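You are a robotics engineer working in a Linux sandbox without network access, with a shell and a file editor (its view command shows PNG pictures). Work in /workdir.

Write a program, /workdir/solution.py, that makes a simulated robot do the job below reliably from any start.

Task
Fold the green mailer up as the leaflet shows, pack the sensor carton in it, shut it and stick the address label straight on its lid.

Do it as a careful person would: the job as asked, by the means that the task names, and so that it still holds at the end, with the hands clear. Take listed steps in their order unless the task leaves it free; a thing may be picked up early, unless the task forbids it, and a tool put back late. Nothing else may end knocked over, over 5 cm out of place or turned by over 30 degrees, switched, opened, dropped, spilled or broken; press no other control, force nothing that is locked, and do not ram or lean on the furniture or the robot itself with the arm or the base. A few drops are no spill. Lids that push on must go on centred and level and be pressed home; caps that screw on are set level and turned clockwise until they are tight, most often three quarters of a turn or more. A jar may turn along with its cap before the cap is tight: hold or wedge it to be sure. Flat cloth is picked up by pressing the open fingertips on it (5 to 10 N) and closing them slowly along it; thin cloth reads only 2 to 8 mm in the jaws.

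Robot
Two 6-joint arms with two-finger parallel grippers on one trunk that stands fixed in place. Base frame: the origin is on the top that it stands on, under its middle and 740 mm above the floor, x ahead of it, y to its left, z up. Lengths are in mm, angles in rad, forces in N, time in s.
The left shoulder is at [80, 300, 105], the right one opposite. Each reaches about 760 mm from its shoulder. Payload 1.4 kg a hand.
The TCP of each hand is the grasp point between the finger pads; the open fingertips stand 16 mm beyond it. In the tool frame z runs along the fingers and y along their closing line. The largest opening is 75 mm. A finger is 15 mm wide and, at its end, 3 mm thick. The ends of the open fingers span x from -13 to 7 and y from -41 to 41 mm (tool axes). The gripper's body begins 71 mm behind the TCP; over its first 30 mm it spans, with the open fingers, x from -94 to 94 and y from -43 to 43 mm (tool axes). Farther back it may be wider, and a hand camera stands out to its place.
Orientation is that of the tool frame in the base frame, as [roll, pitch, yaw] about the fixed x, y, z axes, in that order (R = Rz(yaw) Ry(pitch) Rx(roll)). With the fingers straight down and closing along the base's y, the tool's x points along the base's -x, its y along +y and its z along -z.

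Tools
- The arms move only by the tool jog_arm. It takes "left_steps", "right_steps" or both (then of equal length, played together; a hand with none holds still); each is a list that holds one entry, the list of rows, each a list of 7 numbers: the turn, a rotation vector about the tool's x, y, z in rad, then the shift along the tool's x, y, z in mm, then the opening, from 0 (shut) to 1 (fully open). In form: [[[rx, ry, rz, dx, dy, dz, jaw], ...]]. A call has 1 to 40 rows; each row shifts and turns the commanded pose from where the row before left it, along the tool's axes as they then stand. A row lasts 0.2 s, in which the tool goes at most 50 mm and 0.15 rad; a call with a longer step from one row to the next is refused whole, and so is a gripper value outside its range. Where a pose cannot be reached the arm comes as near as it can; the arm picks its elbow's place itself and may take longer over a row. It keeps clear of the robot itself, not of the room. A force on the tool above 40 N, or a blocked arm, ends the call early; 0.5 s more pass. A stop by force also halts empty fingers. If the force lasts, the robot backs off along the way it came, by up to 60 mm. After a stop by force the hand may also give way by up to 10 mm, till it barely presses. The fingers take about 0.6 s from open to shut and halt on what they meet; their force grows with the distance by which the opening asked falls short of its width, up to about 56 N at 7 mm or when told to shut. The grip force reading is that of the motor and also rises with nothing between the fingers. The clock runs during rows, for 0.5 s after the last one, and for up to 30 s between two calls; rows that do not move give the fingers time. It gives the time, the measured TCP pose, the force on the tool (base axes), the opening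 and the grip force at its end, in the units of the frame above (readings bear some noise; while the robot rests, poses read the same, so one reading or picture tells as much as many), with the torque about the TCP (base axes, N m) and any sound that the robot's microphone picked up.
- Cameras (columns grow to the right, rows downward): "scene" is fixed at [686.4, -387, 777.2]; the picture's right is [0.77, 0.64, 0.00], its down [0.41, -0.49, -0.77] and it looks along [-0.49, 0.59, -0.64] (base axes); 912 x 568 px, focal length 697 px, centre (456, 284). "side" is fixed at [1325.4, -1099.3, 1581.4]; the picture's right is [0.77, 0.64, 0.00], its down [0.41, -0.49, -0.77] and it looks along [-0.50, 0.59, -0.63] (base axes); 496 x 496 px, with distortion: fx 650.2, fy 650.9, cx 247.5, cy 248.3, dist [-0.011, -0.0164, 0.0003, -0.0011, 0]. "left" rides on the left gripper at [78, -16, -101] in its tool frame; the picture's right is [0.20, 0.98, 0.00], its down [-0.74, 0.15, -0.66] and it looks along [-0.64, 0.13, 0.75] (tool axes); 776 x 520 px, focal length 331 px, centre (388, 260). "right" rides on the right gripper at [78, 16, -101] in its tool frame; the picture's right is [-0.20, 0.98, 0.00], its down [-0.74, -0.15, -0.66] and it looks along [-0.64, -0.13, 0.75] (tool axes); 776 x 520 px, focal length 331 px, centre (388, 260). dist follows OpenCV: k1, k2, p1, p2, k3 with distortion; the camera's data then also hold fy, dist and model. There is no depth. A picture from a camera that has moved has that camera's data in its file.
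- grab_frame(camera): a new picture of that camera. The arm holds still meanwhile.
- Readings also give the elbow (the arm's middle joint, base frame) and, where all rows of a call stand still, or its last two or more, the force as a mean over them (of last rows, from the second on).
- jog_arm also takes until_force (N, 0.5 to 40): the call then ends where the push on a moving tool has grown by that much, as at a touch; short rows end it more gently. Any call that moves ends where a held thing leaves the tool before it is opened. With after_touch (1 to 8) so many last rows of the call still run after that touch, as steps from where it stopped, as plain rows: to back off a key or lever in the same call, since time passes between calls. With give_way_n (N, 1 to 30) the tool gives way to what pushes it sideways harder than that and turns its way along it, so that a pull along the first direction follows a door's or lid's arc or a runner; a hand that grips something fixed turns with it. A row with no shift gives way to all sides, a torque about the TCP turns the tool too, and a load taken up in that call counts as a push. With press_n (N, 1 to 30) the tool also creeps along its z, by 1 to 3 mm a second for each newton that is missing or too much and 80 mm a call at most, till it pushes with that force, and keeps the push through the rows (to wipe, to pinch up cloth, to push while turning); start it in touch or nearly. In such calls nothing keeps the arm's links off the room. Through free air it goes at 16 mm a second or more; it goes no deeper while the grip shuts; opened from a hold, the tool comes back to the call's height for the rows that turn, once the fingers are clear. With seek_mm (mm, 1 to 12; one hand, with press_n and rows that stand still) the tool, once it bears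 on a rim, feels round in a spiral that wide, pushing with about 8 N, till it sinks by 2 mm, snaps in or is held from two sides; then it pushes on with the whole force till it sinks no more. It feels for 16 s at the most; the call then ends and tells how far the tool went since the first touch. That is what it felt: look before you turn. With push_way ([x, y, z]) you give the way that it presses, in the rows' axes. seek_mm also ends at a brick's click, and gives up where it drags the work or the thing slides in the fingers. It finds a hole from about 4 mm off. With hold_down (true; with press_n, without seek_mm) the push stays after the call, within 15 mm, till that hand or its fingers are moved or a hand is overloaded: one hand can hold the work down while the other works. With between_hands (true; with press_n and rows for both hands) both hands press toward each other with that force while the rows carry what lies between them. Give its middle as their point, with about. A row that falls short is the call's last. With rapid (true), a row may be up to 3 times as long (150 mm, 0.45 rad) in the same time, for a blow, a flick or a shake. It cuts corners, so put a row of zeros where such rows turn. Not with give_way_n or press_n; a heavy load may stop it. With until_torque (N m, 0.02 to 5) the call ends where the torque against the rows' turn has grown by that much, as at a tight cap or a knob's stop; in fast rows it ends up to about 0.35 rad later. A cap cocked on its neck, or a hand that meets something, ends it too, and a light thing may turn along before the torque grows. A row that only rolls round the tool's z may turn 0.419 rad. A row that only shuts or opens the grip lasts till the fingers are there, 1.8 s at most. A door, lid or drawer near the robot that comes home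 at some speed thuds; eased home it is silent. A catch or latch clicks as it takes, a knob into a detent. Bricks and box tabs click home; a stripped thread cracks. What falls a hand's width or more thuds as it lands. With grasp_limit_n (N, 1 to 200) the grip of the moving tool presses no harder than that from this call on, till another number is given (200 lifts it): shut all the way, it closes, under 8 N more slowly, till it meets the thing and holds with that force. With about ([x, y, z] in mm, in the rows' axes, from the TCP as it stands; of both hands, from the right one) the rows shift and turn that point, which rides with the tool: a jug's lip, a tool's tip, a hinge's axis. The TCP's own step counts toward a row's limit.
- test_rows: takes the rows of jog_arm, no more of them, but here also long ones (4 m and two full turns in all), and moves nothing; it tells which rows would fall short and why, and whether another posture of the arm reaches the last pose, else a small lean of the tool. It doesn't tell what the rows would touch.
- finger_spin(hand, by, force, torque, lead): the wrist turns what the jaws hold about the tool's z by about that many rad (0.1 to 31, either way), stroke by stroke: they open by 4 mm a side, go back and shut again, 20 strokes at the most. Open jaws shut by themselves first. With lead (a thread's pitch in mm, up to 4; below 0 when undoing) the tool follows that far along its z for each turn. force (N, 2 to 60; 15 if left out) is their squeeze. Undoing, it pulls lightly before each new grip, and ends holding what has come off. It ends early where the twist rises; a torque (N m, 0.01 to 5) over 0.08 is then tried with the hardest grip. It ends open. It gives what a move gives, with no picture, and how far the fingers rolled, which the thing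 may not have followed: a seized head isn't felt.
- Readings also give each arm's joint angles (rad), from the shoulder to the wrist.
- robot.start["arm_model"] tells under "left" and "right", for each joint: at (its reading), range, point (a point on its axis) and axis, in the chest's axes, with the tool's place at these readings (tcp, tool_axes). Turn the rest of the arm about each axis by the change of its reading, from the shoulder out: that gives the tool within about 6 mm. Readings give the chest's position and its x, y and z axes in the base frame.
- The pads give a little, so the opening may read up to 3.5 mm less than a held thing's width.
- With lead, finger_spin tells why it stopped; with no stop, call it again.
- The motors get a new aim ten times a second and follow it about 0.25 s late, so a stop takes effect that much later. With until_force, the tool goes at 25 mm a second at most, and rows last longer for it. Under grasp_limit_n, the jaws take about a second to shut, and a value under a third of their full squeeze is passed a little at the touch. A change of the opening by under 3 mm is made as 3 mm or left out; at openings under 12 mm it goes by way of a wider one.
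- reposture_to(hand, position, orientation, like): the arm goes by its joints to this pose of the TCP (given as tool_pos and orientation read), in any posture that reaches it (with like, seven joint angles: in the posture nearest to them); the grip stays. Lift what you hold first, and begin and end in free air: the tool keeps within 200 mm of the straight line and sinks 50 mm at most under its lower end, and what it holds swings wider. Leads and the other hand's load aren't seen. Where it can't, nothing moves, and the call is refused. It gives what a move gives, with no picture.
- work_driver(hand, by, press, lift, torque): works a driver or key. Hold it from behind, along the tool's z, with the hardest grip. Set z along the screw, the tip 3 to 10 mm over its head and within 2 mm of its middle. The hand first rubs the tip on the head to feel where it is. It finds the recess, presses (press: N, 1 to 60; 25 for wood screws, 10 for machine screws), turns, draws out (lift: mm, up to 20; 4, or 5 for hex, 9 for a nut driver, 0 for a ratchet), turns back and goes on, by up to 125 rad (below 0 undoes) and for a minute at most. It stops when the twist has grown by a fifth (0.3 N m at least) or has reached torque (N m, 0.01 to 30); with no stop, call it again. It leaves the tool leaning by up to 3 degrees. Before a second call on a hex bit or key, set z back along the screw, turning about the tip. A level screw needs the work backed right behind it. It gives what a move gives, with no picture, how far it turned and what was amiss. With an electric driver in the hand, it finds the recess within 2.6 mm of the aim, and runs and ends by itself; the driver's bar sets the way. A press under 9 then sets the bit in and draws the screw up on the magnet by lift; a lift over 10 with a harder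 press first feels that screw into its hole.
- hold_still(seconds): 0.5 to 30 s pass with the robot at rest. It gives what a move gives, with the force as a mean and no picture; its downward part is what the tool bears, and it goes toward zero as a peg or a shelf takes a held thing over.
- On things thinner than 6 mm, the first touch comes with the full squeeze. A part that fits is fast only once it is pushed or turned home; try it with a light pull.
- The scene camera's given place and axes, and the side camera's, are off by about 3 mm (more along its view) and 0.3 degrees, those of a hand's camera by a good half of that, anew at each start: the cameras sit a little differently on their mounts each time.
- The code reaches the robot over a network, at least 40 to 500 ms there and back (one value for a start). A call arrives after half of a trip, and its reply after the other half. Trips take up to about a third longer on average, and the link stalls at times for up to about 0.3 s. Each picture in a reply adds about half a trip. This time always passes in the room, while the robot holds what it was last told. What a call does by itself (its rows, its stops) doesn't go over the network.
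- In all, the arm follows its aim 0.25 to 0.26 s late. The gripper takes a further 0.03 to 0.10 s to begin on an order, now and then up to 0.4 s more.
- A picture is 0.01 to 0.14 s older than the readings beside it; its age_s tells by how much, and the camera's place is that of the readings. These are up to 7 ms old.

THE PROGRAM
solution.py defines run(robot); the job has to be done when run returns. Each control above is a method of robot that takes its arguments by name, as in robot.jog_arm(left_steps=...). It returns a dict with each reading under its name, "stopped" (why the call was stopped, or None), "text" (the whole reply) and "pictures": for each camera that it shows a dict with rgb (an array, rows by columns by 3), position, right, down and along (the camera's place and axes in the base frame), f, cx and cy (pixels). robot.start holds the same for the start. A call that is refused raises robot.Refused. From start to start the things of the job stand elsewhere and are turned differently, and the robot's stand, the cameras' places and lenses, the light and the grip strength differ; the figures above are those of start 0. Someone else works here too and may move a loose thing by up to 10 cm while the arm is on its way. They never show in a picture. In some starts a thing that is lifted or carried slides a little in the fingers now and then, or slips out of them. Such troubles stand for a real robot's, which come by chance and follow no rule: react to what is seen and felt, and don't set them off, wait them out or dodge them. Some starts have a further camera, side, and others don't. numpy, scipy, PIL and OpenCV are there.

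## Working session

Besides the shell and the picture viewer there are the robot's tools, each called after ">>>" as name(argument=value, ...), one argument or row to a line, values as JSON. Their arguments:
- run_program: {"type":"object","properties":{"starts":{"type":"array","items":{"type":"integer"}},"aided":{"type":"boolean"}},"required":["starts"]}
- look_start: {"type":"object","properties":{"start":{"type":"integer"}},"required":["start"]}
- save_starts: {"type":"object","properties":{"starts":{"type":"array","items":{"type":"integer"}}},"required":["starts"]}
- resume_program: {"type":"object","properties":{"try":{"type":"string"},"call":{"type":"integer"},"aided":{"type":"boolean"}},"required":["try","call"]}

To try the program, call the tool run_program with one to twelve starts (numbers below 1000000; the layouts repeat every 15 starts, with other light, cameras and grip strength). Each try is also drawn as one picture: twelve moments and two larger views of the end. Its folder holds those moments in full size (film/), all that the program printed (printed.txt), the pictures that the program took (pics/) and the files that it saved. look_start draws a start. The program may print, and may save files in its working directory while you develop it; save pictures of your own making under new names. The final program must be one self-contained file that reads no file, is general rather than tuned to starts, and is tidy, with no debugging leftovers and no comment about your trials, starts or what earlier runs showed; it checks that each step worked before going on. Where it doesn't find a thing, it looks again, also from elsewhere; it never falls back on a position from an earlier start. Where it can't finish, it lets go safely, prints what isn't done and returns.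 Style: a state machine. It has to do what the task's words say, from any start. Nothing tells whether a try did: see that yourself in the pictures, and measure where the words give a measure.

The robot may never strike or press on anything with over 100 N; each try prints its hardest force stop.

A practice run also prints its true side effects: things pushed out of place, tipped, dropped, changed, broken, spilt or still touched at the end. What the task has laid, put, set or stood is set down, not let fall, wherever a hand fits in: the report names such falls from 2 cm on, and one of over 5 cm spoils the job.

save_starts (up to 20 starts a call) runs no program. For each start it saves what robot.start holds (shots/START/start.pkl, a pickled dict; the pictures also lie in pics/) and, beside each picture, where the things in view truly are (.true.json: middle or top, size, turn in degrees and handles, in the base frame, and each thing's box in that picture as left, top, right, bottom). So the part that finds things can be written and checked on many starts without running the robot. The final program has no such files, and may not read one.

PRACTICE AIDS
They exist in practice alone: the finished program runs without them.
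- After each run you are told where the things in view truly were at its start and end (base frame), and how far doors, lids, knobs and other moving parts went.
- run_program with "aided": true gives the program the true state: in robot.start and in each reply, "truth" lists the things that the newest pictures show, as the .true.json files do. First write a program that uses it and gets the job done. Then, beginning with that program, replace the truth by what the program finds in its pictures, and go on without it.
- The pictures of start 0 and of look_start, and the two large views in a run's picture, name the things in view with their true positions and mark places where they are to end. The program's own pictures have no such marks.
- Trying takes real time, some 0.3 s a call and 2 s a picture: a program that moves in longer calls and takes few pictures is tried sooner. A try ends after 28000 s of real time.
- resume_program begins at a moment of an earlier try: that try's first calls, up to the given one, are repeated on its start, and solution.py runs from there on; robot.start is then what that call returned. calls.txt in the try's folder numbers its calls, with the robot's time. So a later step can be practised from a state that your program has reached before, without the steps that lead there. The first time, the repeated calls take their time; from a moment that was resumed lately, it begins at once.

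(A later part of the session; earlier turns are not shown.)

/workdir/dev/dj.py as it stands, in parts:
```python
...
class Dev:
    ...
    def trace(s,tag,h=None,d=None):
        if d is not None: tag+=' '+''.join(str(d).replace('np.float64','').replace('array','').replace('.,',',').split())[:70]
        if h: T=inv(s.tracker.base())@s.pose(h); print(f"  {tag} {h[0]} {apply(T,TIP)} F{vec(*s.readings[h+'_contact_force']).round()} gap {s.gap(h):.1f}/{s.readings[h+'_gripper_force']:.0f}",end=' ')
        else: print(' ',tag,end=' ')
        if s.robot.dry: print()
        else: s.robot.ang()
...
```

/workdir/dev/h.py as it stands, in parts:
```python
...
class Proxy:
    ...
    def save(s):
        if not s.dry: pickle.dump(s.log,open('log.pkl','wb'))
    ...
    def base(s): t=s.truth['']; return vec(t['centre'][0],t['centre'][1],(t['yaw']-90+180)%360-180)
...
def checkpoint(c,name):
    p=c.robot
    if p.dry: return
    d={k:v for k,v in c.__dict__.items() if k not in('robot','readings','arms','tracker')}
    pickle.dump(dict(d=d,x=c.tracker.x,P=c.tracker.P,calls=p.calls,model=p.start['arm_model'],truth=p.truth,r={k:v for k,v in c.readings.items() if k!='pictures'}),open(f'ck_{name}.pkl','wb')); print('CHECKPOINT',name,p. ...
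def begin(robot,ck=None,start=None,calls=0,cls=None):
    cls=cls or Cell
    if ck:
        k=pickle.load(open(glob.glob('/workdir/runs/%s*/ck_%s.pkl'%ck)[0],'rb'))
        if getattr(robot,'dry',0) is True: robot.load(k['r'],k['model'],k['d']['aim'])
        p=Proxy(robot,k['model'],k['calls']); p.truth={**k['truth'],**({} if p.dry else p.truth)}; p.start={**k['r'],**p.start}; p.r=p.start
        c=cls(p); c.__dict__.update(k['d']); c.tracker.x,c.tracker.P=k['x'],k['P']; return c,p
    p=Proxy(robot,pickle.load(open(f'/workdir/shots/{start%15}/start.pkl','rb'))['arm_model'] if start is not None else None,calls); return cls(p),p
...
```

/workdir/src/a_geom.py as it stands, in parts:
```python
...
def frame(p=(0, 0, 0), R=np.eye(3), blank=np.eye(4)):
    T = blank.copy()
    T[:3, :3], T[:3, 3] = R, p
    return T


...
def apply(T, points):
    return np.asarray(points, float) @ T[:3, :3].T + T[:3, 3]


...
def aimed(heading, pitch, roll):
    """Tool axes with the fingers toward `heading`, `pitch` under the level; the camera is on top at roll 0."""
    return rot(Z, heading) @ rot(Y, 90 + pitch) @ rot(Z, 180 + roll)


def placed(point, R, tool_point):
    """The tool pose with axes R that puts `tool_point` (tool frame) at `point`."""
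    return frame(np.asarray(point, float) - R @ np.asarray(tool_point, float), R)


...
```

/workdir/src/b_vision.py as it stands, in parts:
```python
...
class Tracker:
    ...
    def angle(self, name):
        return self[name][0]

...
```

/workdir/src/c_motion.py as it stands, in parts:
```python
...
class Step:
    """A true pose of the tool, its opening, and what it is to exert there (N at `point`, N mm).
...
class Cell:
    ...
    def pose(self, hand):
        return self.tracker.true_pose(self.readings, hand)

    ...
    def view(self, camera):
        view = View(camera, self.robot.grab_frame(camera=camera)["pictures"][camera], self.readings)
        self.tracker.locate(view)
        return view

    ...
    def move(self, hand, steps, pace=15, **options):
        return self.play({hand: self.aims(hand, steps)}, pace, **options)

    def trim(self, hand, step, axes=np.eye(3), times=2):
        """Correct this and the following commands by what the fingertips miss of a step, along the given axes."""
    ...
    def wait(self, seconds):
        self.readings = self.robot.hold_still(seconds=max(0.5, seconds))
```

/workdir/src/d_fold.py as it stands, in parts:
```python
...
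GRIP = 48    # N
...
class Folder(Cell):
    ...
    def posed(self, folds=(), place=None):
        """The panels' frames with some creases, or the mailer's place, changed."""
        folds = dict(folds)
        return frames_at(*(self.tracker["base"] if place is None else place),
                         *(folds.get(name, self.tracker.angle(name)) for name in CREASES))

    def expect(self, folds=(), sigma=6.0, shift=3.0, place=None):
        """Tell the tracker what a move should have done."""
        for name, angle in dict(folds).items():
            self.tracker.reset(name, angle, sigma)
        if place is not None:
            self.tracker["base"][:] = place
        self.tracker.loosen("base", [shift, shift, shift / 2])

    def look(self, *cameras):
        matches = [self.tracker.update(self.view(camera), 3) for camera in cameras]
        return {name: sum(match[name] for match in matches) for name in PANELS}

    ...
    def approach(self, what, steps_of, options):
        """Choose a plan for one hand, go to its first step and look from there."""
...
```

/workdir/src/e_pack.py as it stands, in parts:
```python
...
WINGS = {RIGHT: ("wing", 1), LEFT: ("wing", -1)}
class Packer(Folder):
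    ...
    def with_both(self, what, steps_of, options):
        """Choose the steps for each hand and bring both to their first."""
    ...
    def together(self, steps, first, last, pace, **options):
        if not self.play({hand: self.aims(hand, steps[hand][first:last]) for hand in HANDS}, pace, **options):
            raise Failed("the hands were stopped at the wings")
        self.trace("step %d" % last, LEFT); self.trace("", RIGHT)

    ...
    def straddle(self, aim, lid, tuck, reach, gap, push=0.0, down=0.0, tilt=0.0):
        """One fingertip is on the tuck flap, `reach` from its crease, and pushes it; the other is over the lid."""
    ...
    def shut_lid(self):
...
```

>>> resume_program(
  try="032_start1",
  call=296,
  aided=true,
)

```text
start 1: the program ran to its end; ended at 868 s after 84 calls; force stops 0; side effects: none; picture: runs/047_start1/film.png
truly, at the start (base frame, mm): green mailer middle [199.0, 242.0, 2.0], turned 103.0 degrees; sensor carton middle [136.0, -116.0, 16.0], turned 91.0 degrees; green mailer inside top [195.0, 241.0, 3.0], turned 103.0 degrees; address label middle [124.0, 554.0, 75.0], turned 91.0 degrees; green mailer front wall middle [282.0, 262.0, 2.0], turned to 0.0 degrees (shut 90.0, open 0.0); green mailer right front ear middle [256.0, 368.0, 2.0], turned to -0.0 degrees (shut 90.0, open 0.0); green mailer left front ear middle [307.0, 154.0, 2.0], turned to -0.0 degrees (shut 90.0, open 0.0); green mailer right outer wall middle [172.0, 356.0, 2.0], turned to -0.0 degrees (shut 90.0, open 0.0); green mailer left outer wall middle [226.0, 127.0, 2.0], turned to -0.0 degrees (shut 90.0, open 0.0); green mailer right wall top middle [164.0, 388.0, 2.0], turned to 0.0 degrees (shut 90.0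, open 0.0); green mailer left wall top middle [234.0, 96.0, 2.0], turned to 0.0 degrees (shut 90.0, open 0.0); green mailer right inner wall middle [157.0, 418.0, 2.0], turned to 0.0 degrees (shut 90.0, open 0.0); green mailer left inner wall middle [241.0, 65.0, 2.0], turned to 0.0 degrees (shut 90.0, open 0.0); green mailer back wall middle [116.0, 222.0, 2.0], turned to -0.0 degrees (shut 90.0, open 0.0); green mailer right back ear middle [92.0, 329.0, 2.0], turned to 0.0 degrees (shut 90.0, open 0.0); green mailer left back ear middle [143.0, 115.0, 2.0], turned to 0.0 degrees (shut 90.0, open 0.0)
truly, at the end (base frame, mm): green mailer middle [285.0, 22.0, 2.0], turned -116.0 degrees; sensor carton middle [282.0, 28.0, 19.0], turned 65.0 degrees; green mailer inside top [289.0, 20.0, 3.0], turned -116.0 degrees; address label middle [124.0, 554.0, 75.0], turned 91.0 degrees; green mailer left wall top middle [322.0, 99.0, 59.0], turned to 94.2 degrees (shut 90.0, open 0.0); green mailer left front ear middle [293.0, 112.0, 29.0], turned to 89.5 degrees (shut 90.0, open 0.0); green mailer right wall top middle [248.0, -55.0, 59.0], turned to 93.6 degrees (shut 90.0, open 0.0); green mailer right front ear middle [219.0, -41.0, 29.0], turned to 89.5 degrees (shut 90.0, open 0.0); green mailer left lid wing middle [347.0, 92.0, 110.0], turned to 52.6 degrees (shut 90.0, open 0.0); green mailer left outer wall middle [323.0, 102.0, 31.0], turned to 89.5 degrees (shut 90.0, open 0.0); green mailer right lid wing middle [269.0, -70.0, 110.0], turned to 53.2 degrees (shut 90.0, open 0.0); green mailer left inner wall middle [320.0, 95.0, 31.0], turned to 85.1 degrees (shut 90.0, open 0.0); green mailer right outer wall middle [247.0, -58.0, 31.0], turned to 89.5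 degrees (shut 90.0, open 0.0); green mailer right inner wall middle [250.0, -51.0, 31.0], turned to 85.6 degrees (shut 90.0, open 0.0); green mailer front wall middle [234.0, 47.0, 30.0], turned to 89.6 degrees (shut 90.0, open 0.0); green mailer lid middle [323.0, 4.0, 113.0], turned to 13.1 degrees (shut 90.0, open 0.0)
truly, parts that move: green mailer front wall turns from 90 (shut) to 0 (open) degrees: 0 at the start, 0 to 89.6 on the way, 89.6 at the end; green mailer right front ear turns from 90 (shut) to 0 (open) degrees: -0 at the start, -0 to 89.5 on the way, 89.5 at the end; green mailer left front ear turns from 90 (shut) to 0 (open) degrees: -0 at the start, -0 to 89.5 on the way, 89.5 at the end; green mailer right outer wall turns from 90 (shut) to 0 (open) degrees: -0 at the start, -0 to 89.6 on the way, 89.5 at the end; green mailer left outer wall turns from 90 (shut) to 0 (open) degrees: -0 at the start, -0 to 89.6 on the way, 89.5 at the end; green mailer right wall top turns from 90 (shut) to 0 (open) degrees: 0 at the start, 0 to 94.9 on the way, 93.6 at the end; green mailer left wall top turns from 90 (shut) to 0 (open) degrees: 0 at the start, 0 to 95.3 on the way, 94.2 at the end; green mailer right inner wall turns from 90 (shut) to 0 (open) degrees: 0 at the start, 0 to 99.3 on the way, 85.6 at the end
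 0 c345
   look 22 l [80 86] err [-0.6  0.5  0.1]
   look 23 r [  0 111] err [0.4 0.5 1.1] LI+4
  step 2 l [ -12.9 -111.4  125.1] F[1. 0. 1.] gap 0.0/32 LI=13 w-=47 w+=49 TU=2 | [284.  13. 157.] 0 c352
   r [-10.7 113.4 123.2] F[-0. -0.  1.] gap 0.0/38 LI=13 w-=47 w+=49 TU=2 | [284.  13. 157.] 0 c352
  step 3 l [-12.  -91.7 126.1] F[1. 0. 1.] gap 0.0/32 LI=13 w-=71 w+=71 TU=2 | [284.  13. 156.] 0 c354
   r [ -8.8  94.7 125.7] F[-0. -2.  0.] gap 0.0/39 LI=13 w-=71 w+=71 TU=2 | [284.  13. 156.] 0 c354
  step 4 l [-10.4 -75.1 127.1] F[-0.  1. -1.] gap 0.0/31 LI=12 w-=95 w+=100 TU=2 | [282.  13. 155.] 0 c356
   r [ -6.1  76.7 127.1] F[-1. -2. -2.] gap 0.0/39 LI=12 w-=95 w+=100 TU=2 | [282.  13. 155.] 0 c356
  step 5 l [  3.  -79.8 118.3] F[ 1. -0. -0.] gap 0.0/32 LI=15 w-=88 w+=93 TU=2 | [280.  13. 155.] 0 c358
   r [  5.4  81.3 123.3] F[-1.  1.  0.] gap 0.0/39 LI=15 w-=88 w+=93 TU=2 | [280.  13. 155.] 0 c358
  step 6 l [ 15.9 -78.7 107.1] F[-1.  1. -1.] gap 0.0/32 LI=13 w-=53 w+=60 TU=2 | [285.  22. 154.] 0 c360
   r [ 15.9  82.  113.5] F[0. 1. 1.] gap 0.0/38 LI=13 w-=53 w+=60 TU=2 | [285.  22. 154.] 0 c360
  step 7 l [ 24.3 -81.9  95.2] F[ 0. -0.  0.] gap 0.0/31 LI=13 w-=53 w+=53 TU=2 | [285.  22. 154.] 0 c362
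   r [ 25.4  83.3 104.3] F[ 0.  0. -0.] gap 0.0/39 LI=13 w-=53 w+=53 TU=2 | [285.  22. 154.] 0 c362
  step 8 l [ 31.8 -80.8  81. ] F[ 1. -0.  0.] gap 0.0/31 LI=13 w-=53 w+=53 TU=2 | [285.  22. 154.] 0 c364
   r [31.  84.3 91.3] F[-0.  1.  1.] gap 0.0/38 LI=13 w-=53 w+=53 TU=2 | [285.  22. 154.] 0 c364
  step 9 l [ 34.4 -81.9  69. ] F[ 1. -0. -0.] gap 0.0/32 LI=13 w-=53 w+=53 TU=2 | [285.  22. 154.] 0 c366
   r [34.3 83.7 79. ] F[-0. -0.  1.] gap 0.0/39 LI=13 w-=53 w+=53 TU=2 | [285.  22. 154.] 0 c366
  step 10 l [ 25.  -96.1  69.1] F[0. 0. 1.] gap 0.0/31 LI=13 w-=53 w+=53 TU=2 | [285.  22. 154.] 0 c368
   r [25.2 96.8 73.6] F[ 0. -1. -1.] gap 0.0/39 LI=13 w-=53 w+=53 TU=2 | [285.  22. 154.] 0 c368
  step 11 l [  23.2 -122.9   71.5] F[-2. -0. -1.] gap 0.0/31 LI=13 w-=53 w+=53 TU=2 | [285.  22. 154.] 0 c370
   r [ 25.6 122.5  73.4] F[ 0. -0. -1.] gap 0.0/39 LI=13 w-=53 w+=53 TU=2 | [285.  22. 154.] 0 c370
  off l [  53.1 -145.8   93.2] F[-0. -1.  0.] gap 0.0/31 LI=13 w-=53 w+=53 TU=2 | [285.  22. 154.] 0 c372
  off r [ 55.3 147.3  92. ] F[ 0.  0. -1.] gap 0.0/38 LI=13 w-=53 w+=53 TU=2 | [285.  22. 154.] 0 c373
   look 34 slr [  0 232] err [-0.6 -8.5  3.1] LI+44 w-+34 w++34
   ADOPT
  end LI=13 w-=53 w+=53 TU=2 | [285.  22. 154.] 0 c380
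CHECKPOINT in 380
```

```bash
cd /workdir; cut -c1-170 runs/047_start1/printed.txt | sed -n 12,30p
```

```text
  leans l [ -5.2 -98.9 110.7] F[ 2. -1.  6.] gap 1.9/59 LI=26 w-=50 w+=45 | [326.   6. 179.] 0 c308
   look 2 sr [169 189] err [-0.1 -1.7 -0.7] t+-12 t--15 i++13 i-+14 LI+2
   ADOPT
   look 6 r [0 8] err [ 0.4 -1.2 -0.7]
  crease the tuck flap (1,0,50,1) r [-40.2   1.9 211.1] F[ 1. -0.  1.] gap 56.1/0 LI=26 w-=49 w+=46 | [ 326.    6. -180.] 0 c316
  tuck 1 [-20.2  -0.  200.9] r [-23.   -1.2 198.1] F[ 2. -0.  1.] gap 56.1/0 LI=26 w-=49 w+=46 | [ 326.    6. -180.] 0 c319
  tuck 2 [-13.3  -0.  195.6] r [-18.3  -1.4 195.8] F[ 2. -0.  2.] gap 55.8/0 LI=26 w-=49 w+=46 TU=6 | [ 326.    6. -180.] 0 c321
  tuck 3 [ -6.  -0. 187.] r [-14.7  -1.4 193.2] F[ 3. -1.  6.] gap 55.8/0 LI=26 w-=49 w+=46 TU=13 | [ 326.    6. -180.] 0 c323
  tuck 4 [ -0.4  -0.  175.6] r [-14.9  -3.2 189.3] F[ 2. -2.  6.] gap 55.8/0 LI=26 w-=49 w+=46 TU=16 | [ 326.    6. -180.] 0 c325
  tuck 5 [  1.8  -0.  163. ] r [-21.6  -6.9 181.8] F[ 3. -0.  7.] gap 55.8/0 LI=26 w-=49 w+=45 TU=14 | [ 326.    6. -180.] 0 c327
  tuck 6 [  1.6   0.  150. ] r [-29.2  -7.8 173.4] F[2. 1. 5.] gap 55.8/0 LI=27 w-=48 w+=45 TU=10 | [ 326.    6. -180.] 0 c329
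  tuck 7 [ -1.7   0.  139.5] r [-31.9  -6.3 165. ] F[ 1. -2. 10.] gap 49.6/0 LI=27 w-=48 w+=45 TU=11 | [ 326.    6. -180.] 0 c331
  tuck 8 [ -6.6  -0.  131.7] r [-32.4  -5.8 150.4] F[ 2. -0.  7.] gap 36.0/0 LI=27 w-=48 w+=45 TU=12 | [ 326.    6. -180.] 0 c333
  tuck 9 [-13.3  -0.  126.2] r [-30.1  -5.9 142.3] F[1. 0. 5.] gap 24.5/0 LI=27 w-=48 w+=45 TU=12 | [ 326.    6. -180.] 0 c335
   look 16 slr [  0 207] err [41.4 -8.2 22.3] LI-5 w-+7 TU+83
   ADOPT
  rest LI=17 w-=43 w+=45 TU=2 | [285.  13. 157.] 0 c345
CHECKPOINT tuck 345
  put the wings in {'left':('left',55,35,200),'right':('right',55,25,200)} l [   9.4 -111.5  153.4] F[ 0.  0. -0.] gap 20.1/0 LI=17 w-=43 w+=45 TU=2 | [285.  13. 157.] 0 
```

```bash
cd /workdir/dev; cat > exp.py <<'EOF'
from dj import *
from d_fold import *
from e_pack import *
CK=('046_start1','in')
def go(c,p):
    def steps_of(hand,heading,pitch,roll):
        wing=WINGS[hand]; lid=c.tracker.angle('lid')
        R=c.tracker.base()[:3,:3]@aimed(-wing[1]*(90+heading),pitch,wing[1]*roll)
        def pushing(l,across,angle,push=0.,front=28):
            f=c.posed({'lid':l,**{n:angle for n in WINGS.values()}})
            return Step(placed(apply(f['lid'],(-180,wing[1]*across,front)),R,TIP),touch=[wing],frames=f,force=-push*wing[1]*f['lid'][:3,1])
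        return [pushing(lid,125,61),pushing(lid,97,61),pushing(lid,80,90,3),pushing(lid-4,68,112,4,27),pushing(lid-8,56,132,5,24),pushing(lid-8,80,90),pushing(lid-4,125,80)]
    steps=c.with_both('over',steps_of,[(0,a) for a in product((0,12,25),(15,25,35,45),(180,225,270))])
    for i in range(1,5): c.together(steps,i,i+1,8)
    for k in range(3):
        across=c.tracker.base()[:3,1]
        wide=(apply(c.pose(RIGHT),TIP)-apply(c.pose(LEFT),TIP))@across-2*56
        if wide<3: break
        for hand in HANDS: c.correction[hand]-=WINGS[hand][1]*across*0.7*wide
        c.together(steps,4,5,8)
    c.view(RIGHT); c.wait(6); c.together(steps,5,7,8)
    c.expect({'lid':10,**{n:75 for n in WINGS.values()}},6,5); c.look('scene',*HANDS); checkpoint(c,'over')
    def pinching(aim,lid,tuck,gap,down=0.): return c.straddle(aim,lid,tuck,32,gap,down=down,tilt=max(0,lid+tuck/2-94))
    def low(*aim):
        l=c.tracker.angle('lid'); t=c.tracker.angle('tuck')
        st=[pinching(aim,l,t,54),pinching(aim,l+4,112,46,3),pinching(aim,25,120,36,3),*(pinching(aim,a,116,33,5) for a in (35,45,55,65,72))]
        o=st[-1].pose@frame(-8*Z)
        return [Step(frame(30*Z)@st[0].pose,54),*st,Step(o,52,frames=st[-1].frames,touch=['lid','tuck']),Step(o@frame(-40*Z),52,frames=st[-1].frames)]
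    hand,aim=c.approach('low',low,[(-lean/10,RIGHT,(1,0,lean,f)) for lean,f in product((15,30,40,50),SIDES)])
    st=low(*aim); c.trim(hand,st[0])
    for i in range(1,len(st)):
        c.move(hand,st[i:i+1],8,grasp_limit_n=GRIP); c.view('scene')
        c.trace("low %d %s"%(i,apply(inv(c.tracker.base())@st[i].pose,TIP)),hand)
    c.expect({'lid':70,'tuck':102,**{n:87 for n in WINGS.values()}},6,3); c.look('scene',hand); checkpoint(c,'low')
    c.shut_lid(); c.wait(30); c.trace('end'); checkpoint(c,'shut')
def run(robot):
    c,p=begin(robot,ck=CK,cls=J)
    try: go(c,p)
    finally: p.save()
EOF
python3 dry.py 046 2>&1 | grep -v "step\|^   r" | cut -c1-150
```

```text
  over {'left':('left',25,25,270),'right':('right',12,15,270)} l [  64.1 -117.1  105.1] F[ 0.  1. -1.] gap 0.0/0 
  low (1,0,40,1) r [-32.3   0.1 192.5] F[-0. -0.  1.] gap 54.0/46 
  low 1 [-32.3   0.  162.5] r [-32.3   0.1 162.5] F[-0. -0.  1.] gap 54.0/46 
  low 2 [-24.3   0.  152.3] r [-24.3   0.1 152.3] F[-0. -0.  1.] gap 46.0/46 
  low 3 [ -6.8   0.  137.4] r [ -6.8   0.1 137.4] F[-0. -0.  1.] gap 36.0/46 
  low 4 [  8.4  -0.  125.7] r [  8.4   0.1 125.7] F[-0. -0.  1.] gap 33.0/46 
  low 5 [ 18.7   0.  113.3] r [ 18.7   0.1 113.3] F[-0. -0.  1.] gap 33.0/46 
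  low 6 [26.8 -0.  99.6] r [26.8  0.1 99.5] F[-0. -0.  1.] gap 33.0/46 
  low 7 [32.4  0.  84.6] r [32.4  0.1 84.6] F[-0. -0.  1.] gap 33.0/46 
  low 8 [34.8  0.  73.7] r [34.7  0.1 73.6] F[-0. -0.  1.] gap 33.0/46 
  low 9 [38.4  5.1 78.6] r [38.3  5.2 78.6] F[-0. -0.  1.] gap 52.0/46 
  low 10 [ 56.4  30.9 103.4] r [ 56.4  30.9 103.4] F[-0. -0.  1.] gap 52.0/46 
  shut the lid (0,70,-180) l [ 14.5   0.1 116.7] F[ 0.  1. -1.] gap 2.4/0 
  down l [34.3  0.1 59.4] F[ 0.  1. -1.] gap 2.4/0 
  pressed l [ 48.3 -13.3  33.6] F[ 0.  1. -1.] gap 2.4/0 
  end 
dry ok, robot s 55.6 cpu 1.7
```

```bash
cd /workdir; ls; ls src dev; cat dev/exp.py; wc -l src/*
```

```text
dev
pics
runs
shots
solution.py
src
start0
v
dev:
__pycache__
cal.pkl
cal.py
des.py
dj.py
dry.py
exp.py
flat.py
h.py
hand.py
lib.py
mont.py
o1.txt
o2.txt
old_e_pack_f2.txt
old_e_pack_wedge.txt
prim.py
t1.py
t10.py
t11.py
t12.py
t2.py
t20.py
t21.py
t22.py
t23.py
t24.py
t25.py
t3.py
t30.py
t31.py
t32.py
t4.py
t5.py
t6.py
t7.py
t8.py
t9.py
tv.py
tv2.py

src:
__pycache__
a_geom.py
b_vision.py
c_motion.py
d_fold.py
e_pack.py
from dj import *
from d_fold import *
from e_pack import *
CK=('046_start1','in')
def go(c,p):
    def steps_of(hand,heading,pitch,roll):
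        wing=WINGS[hand]; lid=c.tracker.angle('lid')
        R=c.tracker.base()[:3,:3]@aimed(-wing[1]*(90+heading),pitch,wing[1]*roll)
        def pushing(l,across,angle,push=0.,front=28):
            f=c.posed({'lid':l,**{n:angle for n in WINGS.values()}})
            return Step(placed(apply(f['lid'],(-180,wing[1]*across,front)),R,TIP),touch=[wing],frames=f,force=-push*wing[1]*f['lid'][:3,1])
        return [pushing(lid,125,61),pushing(lid,97,61),pushing(lid,80,90,3),pushing(lid-4,68,112,4,27),pushing(lid-8,56,132,5,24),pushing(lid-8,80,90),pushing(lid-4,125,80)]
    steps=c.with_both('over',steps_of,[(0,a) for a in product((0,12,25),(15,25,35,45),(180,225,270))])
    for i in range(1,5): c.together(steps,i,i+1,8)
    for k in range(3):
        across=c.tracker.base()[:3,1]
        wide=(apply(c.pose(RIGHT),TIP)-apply(c.pose(LEFT),TIP))@across-2*56
        if wide<3: break
        for hand in HANDS: c.correction[hand]-=WINGS[hand][1]*across*0.7*wide
        c.together(steps,4,5,8)
    c.view(RIGHT); c.wait(6); c.together(steps,5,7,8)
    c.expect({'lid':10,**{n:75 for n in WINGS.values()}},6,5); c.look('scene',*HANDS); checkpoint(c,'over')
    def pinching(aim,lid,tuck,gap,down=0.): return c.straddle(aim,lid,tuck,32,gap,down=down,tilt=max(0,lid+tuck/2-94))
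    def low(*aim):
        l=c.tracker.angle('lid'); t=c.tracker.angle('tuck')
        st=[pinching(aim,l,t,54),pinching(aim,l+4,112,46,3),pinching(aim,25,120,36,3),*(pinching(aim,a,116,33,5) for a in (35,45,55,65,72))]
        o=st[-1].pose@frame(-8*Z)
        return [Step(frame(30*Z)@st[0].pose,54),*st,Step(o,52,frames=st[-1].frames,touch=['lid','tuck']),Step(o@frame(-40*Z),52,frames=st[-1].frames)]
    hand,aim=c.approach('low',low,[(-lean/10,RIGHT,(1,0,lean,f)) for lean,f in product((15,30,40,50),SIDES)])
    st=low(*aim); c.trim(hand,st[0])
    for i in range(1,len(st)):
        c.move(hand,st[i:i+1],8,grasp_limit_n=GRIP); c.view('scene')
        c.trace("low %d %s"%(i,apply(inv(c.tracker.base())@st[i].pose,TIP)),hand)
    c.expect({'lid':70,'tuck':102,**{n:87 for n in WINGS.values()}},6,3); c.look('scene',hand); checkpoint(c,'low')
    c.shut_lid(); c.wait(30); c.trace('end'); checkpoint(c,'shut')
def run(robot):
    c,p=begin(robot,ck=CK,cls=J)
    try: go(c,p)
    finally: p.save()
      0 src/__pycache__
    331 src/a_geom.py
    315 src/b_vision.py
    340 src/c_motion.py
    543 src/d_fold.py
    216 src/e_pack.py
   1745 totalwc: src/__pycache__: Is a directory
```

```bash
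cd /workdir; cat src/e_pack.py
```

```text
from d_fold import *


# ---------------------------------------------------------------- packing and shutting

CARTON = vec(115, 56, 32)
SQUARE = 86  # degrees: the two wrists leave no room to bend both wings farther
STOP = 27    # degrees: the lid, when its sprung wings stand on the side walls
WINGS = {RIGHT: ("wing", 1), LEFT: ("wing", -1)}


class Packer(Folder):
    """Ways to pack the carton and to shut the lid over it."""

    def carton_steps(self, carton, lean, flip, turn, tilt, shift):
        """The carton goes in tilted, so that the hand keeps off the open lid."""
        hold = placed((0, 0, 19), attitude(vec(sin(lean), 0, -cos(lean)), flip * X), TIP)
        goal = self.tracker.base() @ frame((shift, 0, CARD + CARTON[1] / 2 * sin(tilt)), rot(Y, tilt) @ rot(Z, turn))
        start, end = carton @ hold, goal @ hold
        lifted, over = frame(78 * Z) @ start, frame(goal[:3, 2] * 74) @ end
        touch = ["carton", "base"]
        return [Step(frame(55 * Z) @ start, 75), Step(start, 75, touch=touch),
                *(Step(blend(lifted, over, t), CARTON[1], touch=touch) for t in np.linspace(0, 1, 6)),
                Step(end, CARTON[1] + 5, frames=self.posed({"lid": -LID_BACK}), touch=touch)]

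    def pack(self, carton):
        options = [(-abs(lean) / 10 - tilt / 4, hand, (lean, flip, turn, tilt, shift))
                   for hand, lean, flip, turn, tilt, shift
                   in product(HANDS, (0, 15, -15), SIDES, (90, -90), (6, 10, 14), (-8, -4, 0, 4))]
        hand, details = self.approach("pack the carton", partial(self.carton_steps, carton), options)
        steps = self.carton_steps(carton, *details)
        self.move(hand, steps[:1])
        self.trim(hand, steps[0])
        self.move(hand, steps[1:2], 12)
        self.set_gap(hand, 0, grasp_limit_n=20)
        self.trace("gripped", hand)
        for step in steps[2:]:
            step.gap = 0
        self.move(hand, steps[2:-1], 20)
        self.trace("over", hand)
        self.view(hand)
        self.move(hand, steps[-1:], 10)
        self.trace("down", hand)
        self.draw_off(hand, CARTON[1] + 6, 70)
        del self.things["carton"]
        self.expect(shift=4)
        self.look("scene", hand)

    def with_both(self, what, steps_of, options):
        """Choose the steps for each hand and bring both to their first."""
        plans = {hand: self.choose(what, steps_of, [(bonus, hand, (hand, *details)) for bonus, details in options])[1]
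                 for hand in HANDS}
        self.trace(what, LEFT, plans)
        for hand in HANDS:
            self.arrive(hand, steps_of(*plans[hand]))
        return {hand: steps_of(*plans[hand]) for hand in HANDS}

    def together(self, steps, first, last, pace, **options):
        if not self.play({hand: self.aims(hand, steps[hand][first:last]) for hand in HANDS}, pace, **options):
            raise Failed("the hands were stopped at the wings")
        self.trace("step %d" % last, LEFT); self.trace("", RIGHT)

    # Wings and tuck flap are creased while the lid stands upright: the wings first, for the flap would be in the way.

    def wing_steps(self, hand, lean, flip):
        """Bend the wing square and let it spring back; then lean the lid over by it, and up again."""
        wing = WINGS[hand]
        grip, rest = ((-188, wing[1] * 106), wing[1] * lean, wing[1] * flip), self.tracker.angle(wing)

        def gripping(angle, lid=0.0, gap=0.0, back=0.0, push=0.0, tuck=-8):
            frames = self.posed({"lid": lid, "tuck": tuck, **{name: angle for name in WINGS.values()}})
            step = self.grip_step(wing, grip, frames, gap, force=-push * Z)
            step.pose = step.pose @ frame(-back * Z)
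            step.point = apply(inv(step.pose), apply(frames["lid"], (-188, wing[1] * 77, 0)))
            return step

        return [gripping(rest, 0, 24, 40), gripping(rest, 0, 24), *map(gripping, np.linspace(rest, SQUARE, 5)),
                gripping(68), gripping(50), *(gripping(50, 0, 20, back) for back in (0, 0, 45)),
                *(gripping(47, lid, push=8) for lid in (0, 10, 20, STOP + 2)),
                *(gripping(48, 12, gap, back, tuck=85) for gap, back in ((0, 0), (20, 0), (20, 0), (20, 45)))]

    def crease_flaps(self, holder):
        steps = self.with_both("crease the wings", self.wing_steps,
                               [(0, details) for details in product((40, 44, 48, 52), SIDES)])
        self.together(steps, 0, 2, 12)
        self.together(steps, 2, 3, 12, grasp_limit_n=GRIP)
        self.together(steps, 3, 7, 12)
        self.wait(4)
        self.together(steps, 7, 9, 12)
        self.move(opposite(holder), steps[opposite(holder)][9:12], 12)
        self.move(holder, steps[holder][12:16], 8)
        self.trace("leans", holder)
        self.expect({"lid": STOP, **{name: 48 for name in WINGS.values()}}, 4, 4)
        self.holding[holder] = self.aim[holder], 20
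        self.look("scene", opposite(holder))
        self.crease_tuck(opposite(holder))
        del self.holding[holder]
        self.move(holder, steps[holder][16:], 10)
        self.expect({"lid": 12, "tuck": 85}, 8, 4)
        self.look("scene", *HANDS)

    def straddle(self, aim, lid, tuck, reach, gap, push=0.0, down=0.0, tilt=0.0):
        """One fingertip is on the tuck flap, `reach` from its crease, and pushes it; the other is over the lid."""
        side, across, lean, flip = aim
        frames, R = self.posed({"lid": lid, "tuck": tuck}), self.tracker.base()[:3, :3] @ rot(Y, tilt)
        along, closing = R @ vec(0, -side * sin(lean), -cos(lean)), R @ (flip * X)
        front = TIP + flip * Y * (gap / 2 + np.interp(lid + tuck - tilt, (60, 120), (3, 0)))
        point = apply(frames["tuck"], (-225 - reach, side * across, 0)) + R @ Z * 6 * sin(lean)
        return Step(placed(point, np.array([cross(closing, along), closing, along]).T, front), gap,
                    push * frames["tuck"][:3, 2] - down * Z, front, frames=frames, touch=["lid", "tuck"])

    def tuck_steps(self, *aim):
        lid = self.tracker.angle("lid")
        steps = [self.straddle(aim, lid + sunk, *stage) for sunk, *stage in [
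            (0, -30, 45, 56), (0, 0, 42, 56), (0, 12, 41, 56, 1.5),
            (0, 28, 40, 56, 2.5), (0, 46, 39, 56, 3), (0, 65, 38, 56, 4), (0, 85, 38, 54, 4.5),
            (0, 103, 38, 50, 5), (0, 125, 36, 36, 1.5, 2), (0, 146, 37, 25, 0, 2),
            (0, 115, 40, 54), (0, 90, 44, 66)]]
        steps[0].frames = self.posed()
        return steps + [Step(frame(35 * Z) @ steps[-1].pose, 66, frames=steps[-1].frames)]

    def crease_tuck(self, hand):
        """The lid leans on its wings, held by the other hand."""
        options = [(-lean / 10, hand, (WINGS[hand][1], across, lean, flip))
                   for across, lean, flip in product((0, 12, 25), (30, 40, 50), SIDES)]
        _, aim = self.approach("crease the tuck flap", self.tuck_steps, options)
        steps = self.tuck_steps(*aim)
        self.trim(hand, steps[0])
        for i in range(1, 10):
            self.move(hand, steps[i:i + 1], 8, grasp_limit_n=GRIP); self.view("scene")
            self.trace("tuck %d %s" % (i, apply(inv(self.tracker.base()) @ steps[i].pose, TIP)), hand)
        self.wait(6)
        self.move(hand, steps[10:], 10)

    # The flat of each shut hand pushes a wing square by its edge; together they draw the lid down.

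    def squeeze_steps(self, hand, heading, pitch, roll):
        wing, start, rest = WINGS[hand], self.tracker.angle("lid"), self.tracker.angle(WINGS[hand])
        R = self.tracker.base()[:3, :3] @ aimed(-wing[1] * (90 + heading), pitch, wing[1] * roll)

        def pushing(lid, across, angle, push=0.0, drag=0.0):
            frames = self.posed({"lid": lid, **{name: angle for name in WINGS.values()}})
            point = apply(frames["lid"], (-192, wing[1] * across, 23))
            return Step(placed(point, R, TIP), touch=[wing], frames=frames,
                        force=-push * wing[1] * frames["lid"][:3, 1] - drag * Z)

        return [pushing(start, 135, rest), pushing(start, 110, rest), pushing(start, 95, 68, 2),
                pushing(start, 83, 88, 4.5),
                *(pushing(lid, 83, 88, 4.5, lid / 40) for lid in np.linspace(start, 64, 6)[1:]),
                pushing(64, 84, 88), pushing(64, 110, 88)]

    def squeeze_wings(self):
        steps = self.with_both("put the wings in", self.squeeze_steps, [
            (heading / 3, (heading, *aim)) for heading, *aim in product((55, 62, 70), (25, 35, 45, 55), (160, 180, 200))])
        for i in range(1, 11):
            self.together(steps, i, i + 1, 8); self.view(RIGHT)
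            if i in (3, 5):
                across = self.tracker.base()[:3, 1]
                wide = (apply(self.pose(RIGHT), TIP) - apply(self.pose(LEFT), TIP)) @ across - 2 * 83
                for hand in HANDS:
                    self.correction[hand] -= WINGS[hand][1] * across * 0.7 * wide
        for hand in HANDS: self.draw_off(hand, 0, 45); self.trace("off", hand)
        self.expect({"lid": 57, **{name: 87 for name in WINGS.values()}}, 5, 6)
        self.look("scene", *HANDS)

    def entry_steps(self, *aim):
        """The fingers pinch flap and lid together and lead the flap in behind the front wall."""
        lid, rest = self.tracker.angle("lid"), self.tracker.angle("tuck")
        level = min(lid, 58)

        def pinching(lid, tuck, gap, down=0.0):
            return self.straddle(aim, lid, tuck, 30, gap, down=down, tilt=lid + tuck / 2 - 90 - 4)

        span = 60 * cos(rest / 2) + 4
        steps = [pinching(lid, rest, span), pinching(level, 100, 40, 2), pinching(level, 114, 34, 2),
                 pinching(66, 112, 34, 4), pinching(72, 110, 34, 4)]
        above, opened = steps[0].pose @ frame(-35 * Z), steps[-1].pose @ frame(-8 * Z)
        return [Step(above, span), *steps, Step(opened, 52, frames=steps[-1].frames, touch=["lid", "tuck"]),
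                Step(opened @ frame(-40 * Z), 52, frames=steps[-1].frames)]

    def enter_tuck(self):
        options = [(-lean / 5, hand, (WINGS[hand][1], 0, lean, flip))
                   for hand, lean, flip in product(HANDS, (0, 15, 30), SIDES)]
        hand, aim = self.approach("put the tuck flap in", self.entry_steps, options)
        steps = self.entry_steps(*aim)
        self.move(hand, steps[:1])
        self.trim(hand, steps[0])
        for i in range(1, 8):
            self.move(hand, steps[i:i + 1], 8, grasp_limit_n=GRIP); self.view("scene")
            self.trace("entry %d %s" % (i, apply(inv(self.tracker.base()) @ steps[i].pose, TIP)), hand)
        self.expect({"lid": 70, "tuck": 102}, 6, 3)
        self.look("scene", hand)

    def shut_steps(self, heading, pitch, roll):
        R, lid = self.tracker.base()[:3, :3] @ aimed(180 + heading, pitch, roll), self.tracker.angle("lid")
        steps = []
        for angle, push in [(lid - 15, 0), *((angle, 6) for angle in np.linspace(lid, 92, 4))]:
            frames = self.posed({"lid": angle, "tuck": 90})
            steps.append(Step(self.touching("lid", (-205, 0), R, frames), force=push * frames["lid"][:3, 2],
                              frames=self.posed({"lid": max(angle, lid)}), touch=["lid", "tuck"]))
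        return steps

    def shut_lid(self):
        self.release()
        options = [(pitch / 10 - heading / 10, hand, (WINGS[hand][1] * heading, pitch, WINGS[hand][1] * roll))
                   for hand, heading, pitch, roll in product(HANDS, (0, 30), (85, 70, 55), (180, 135, -135))]
        hand, details = self.approach("shut the lid", self.shut_steps, options)
        steps = self.shut_steps(*details)
        self.move(hand, steps, 6)
        self.trace("down", hand)
        self.bear(hand, -10 * Z)
        self.trace("pressed", hand)
        self.wait(8)
        self.move(hand, steps[:1], 8)
        self.expect({"lid": 89, "tuck": 90}, 4, 3)
        self.look("scene", hand)
```

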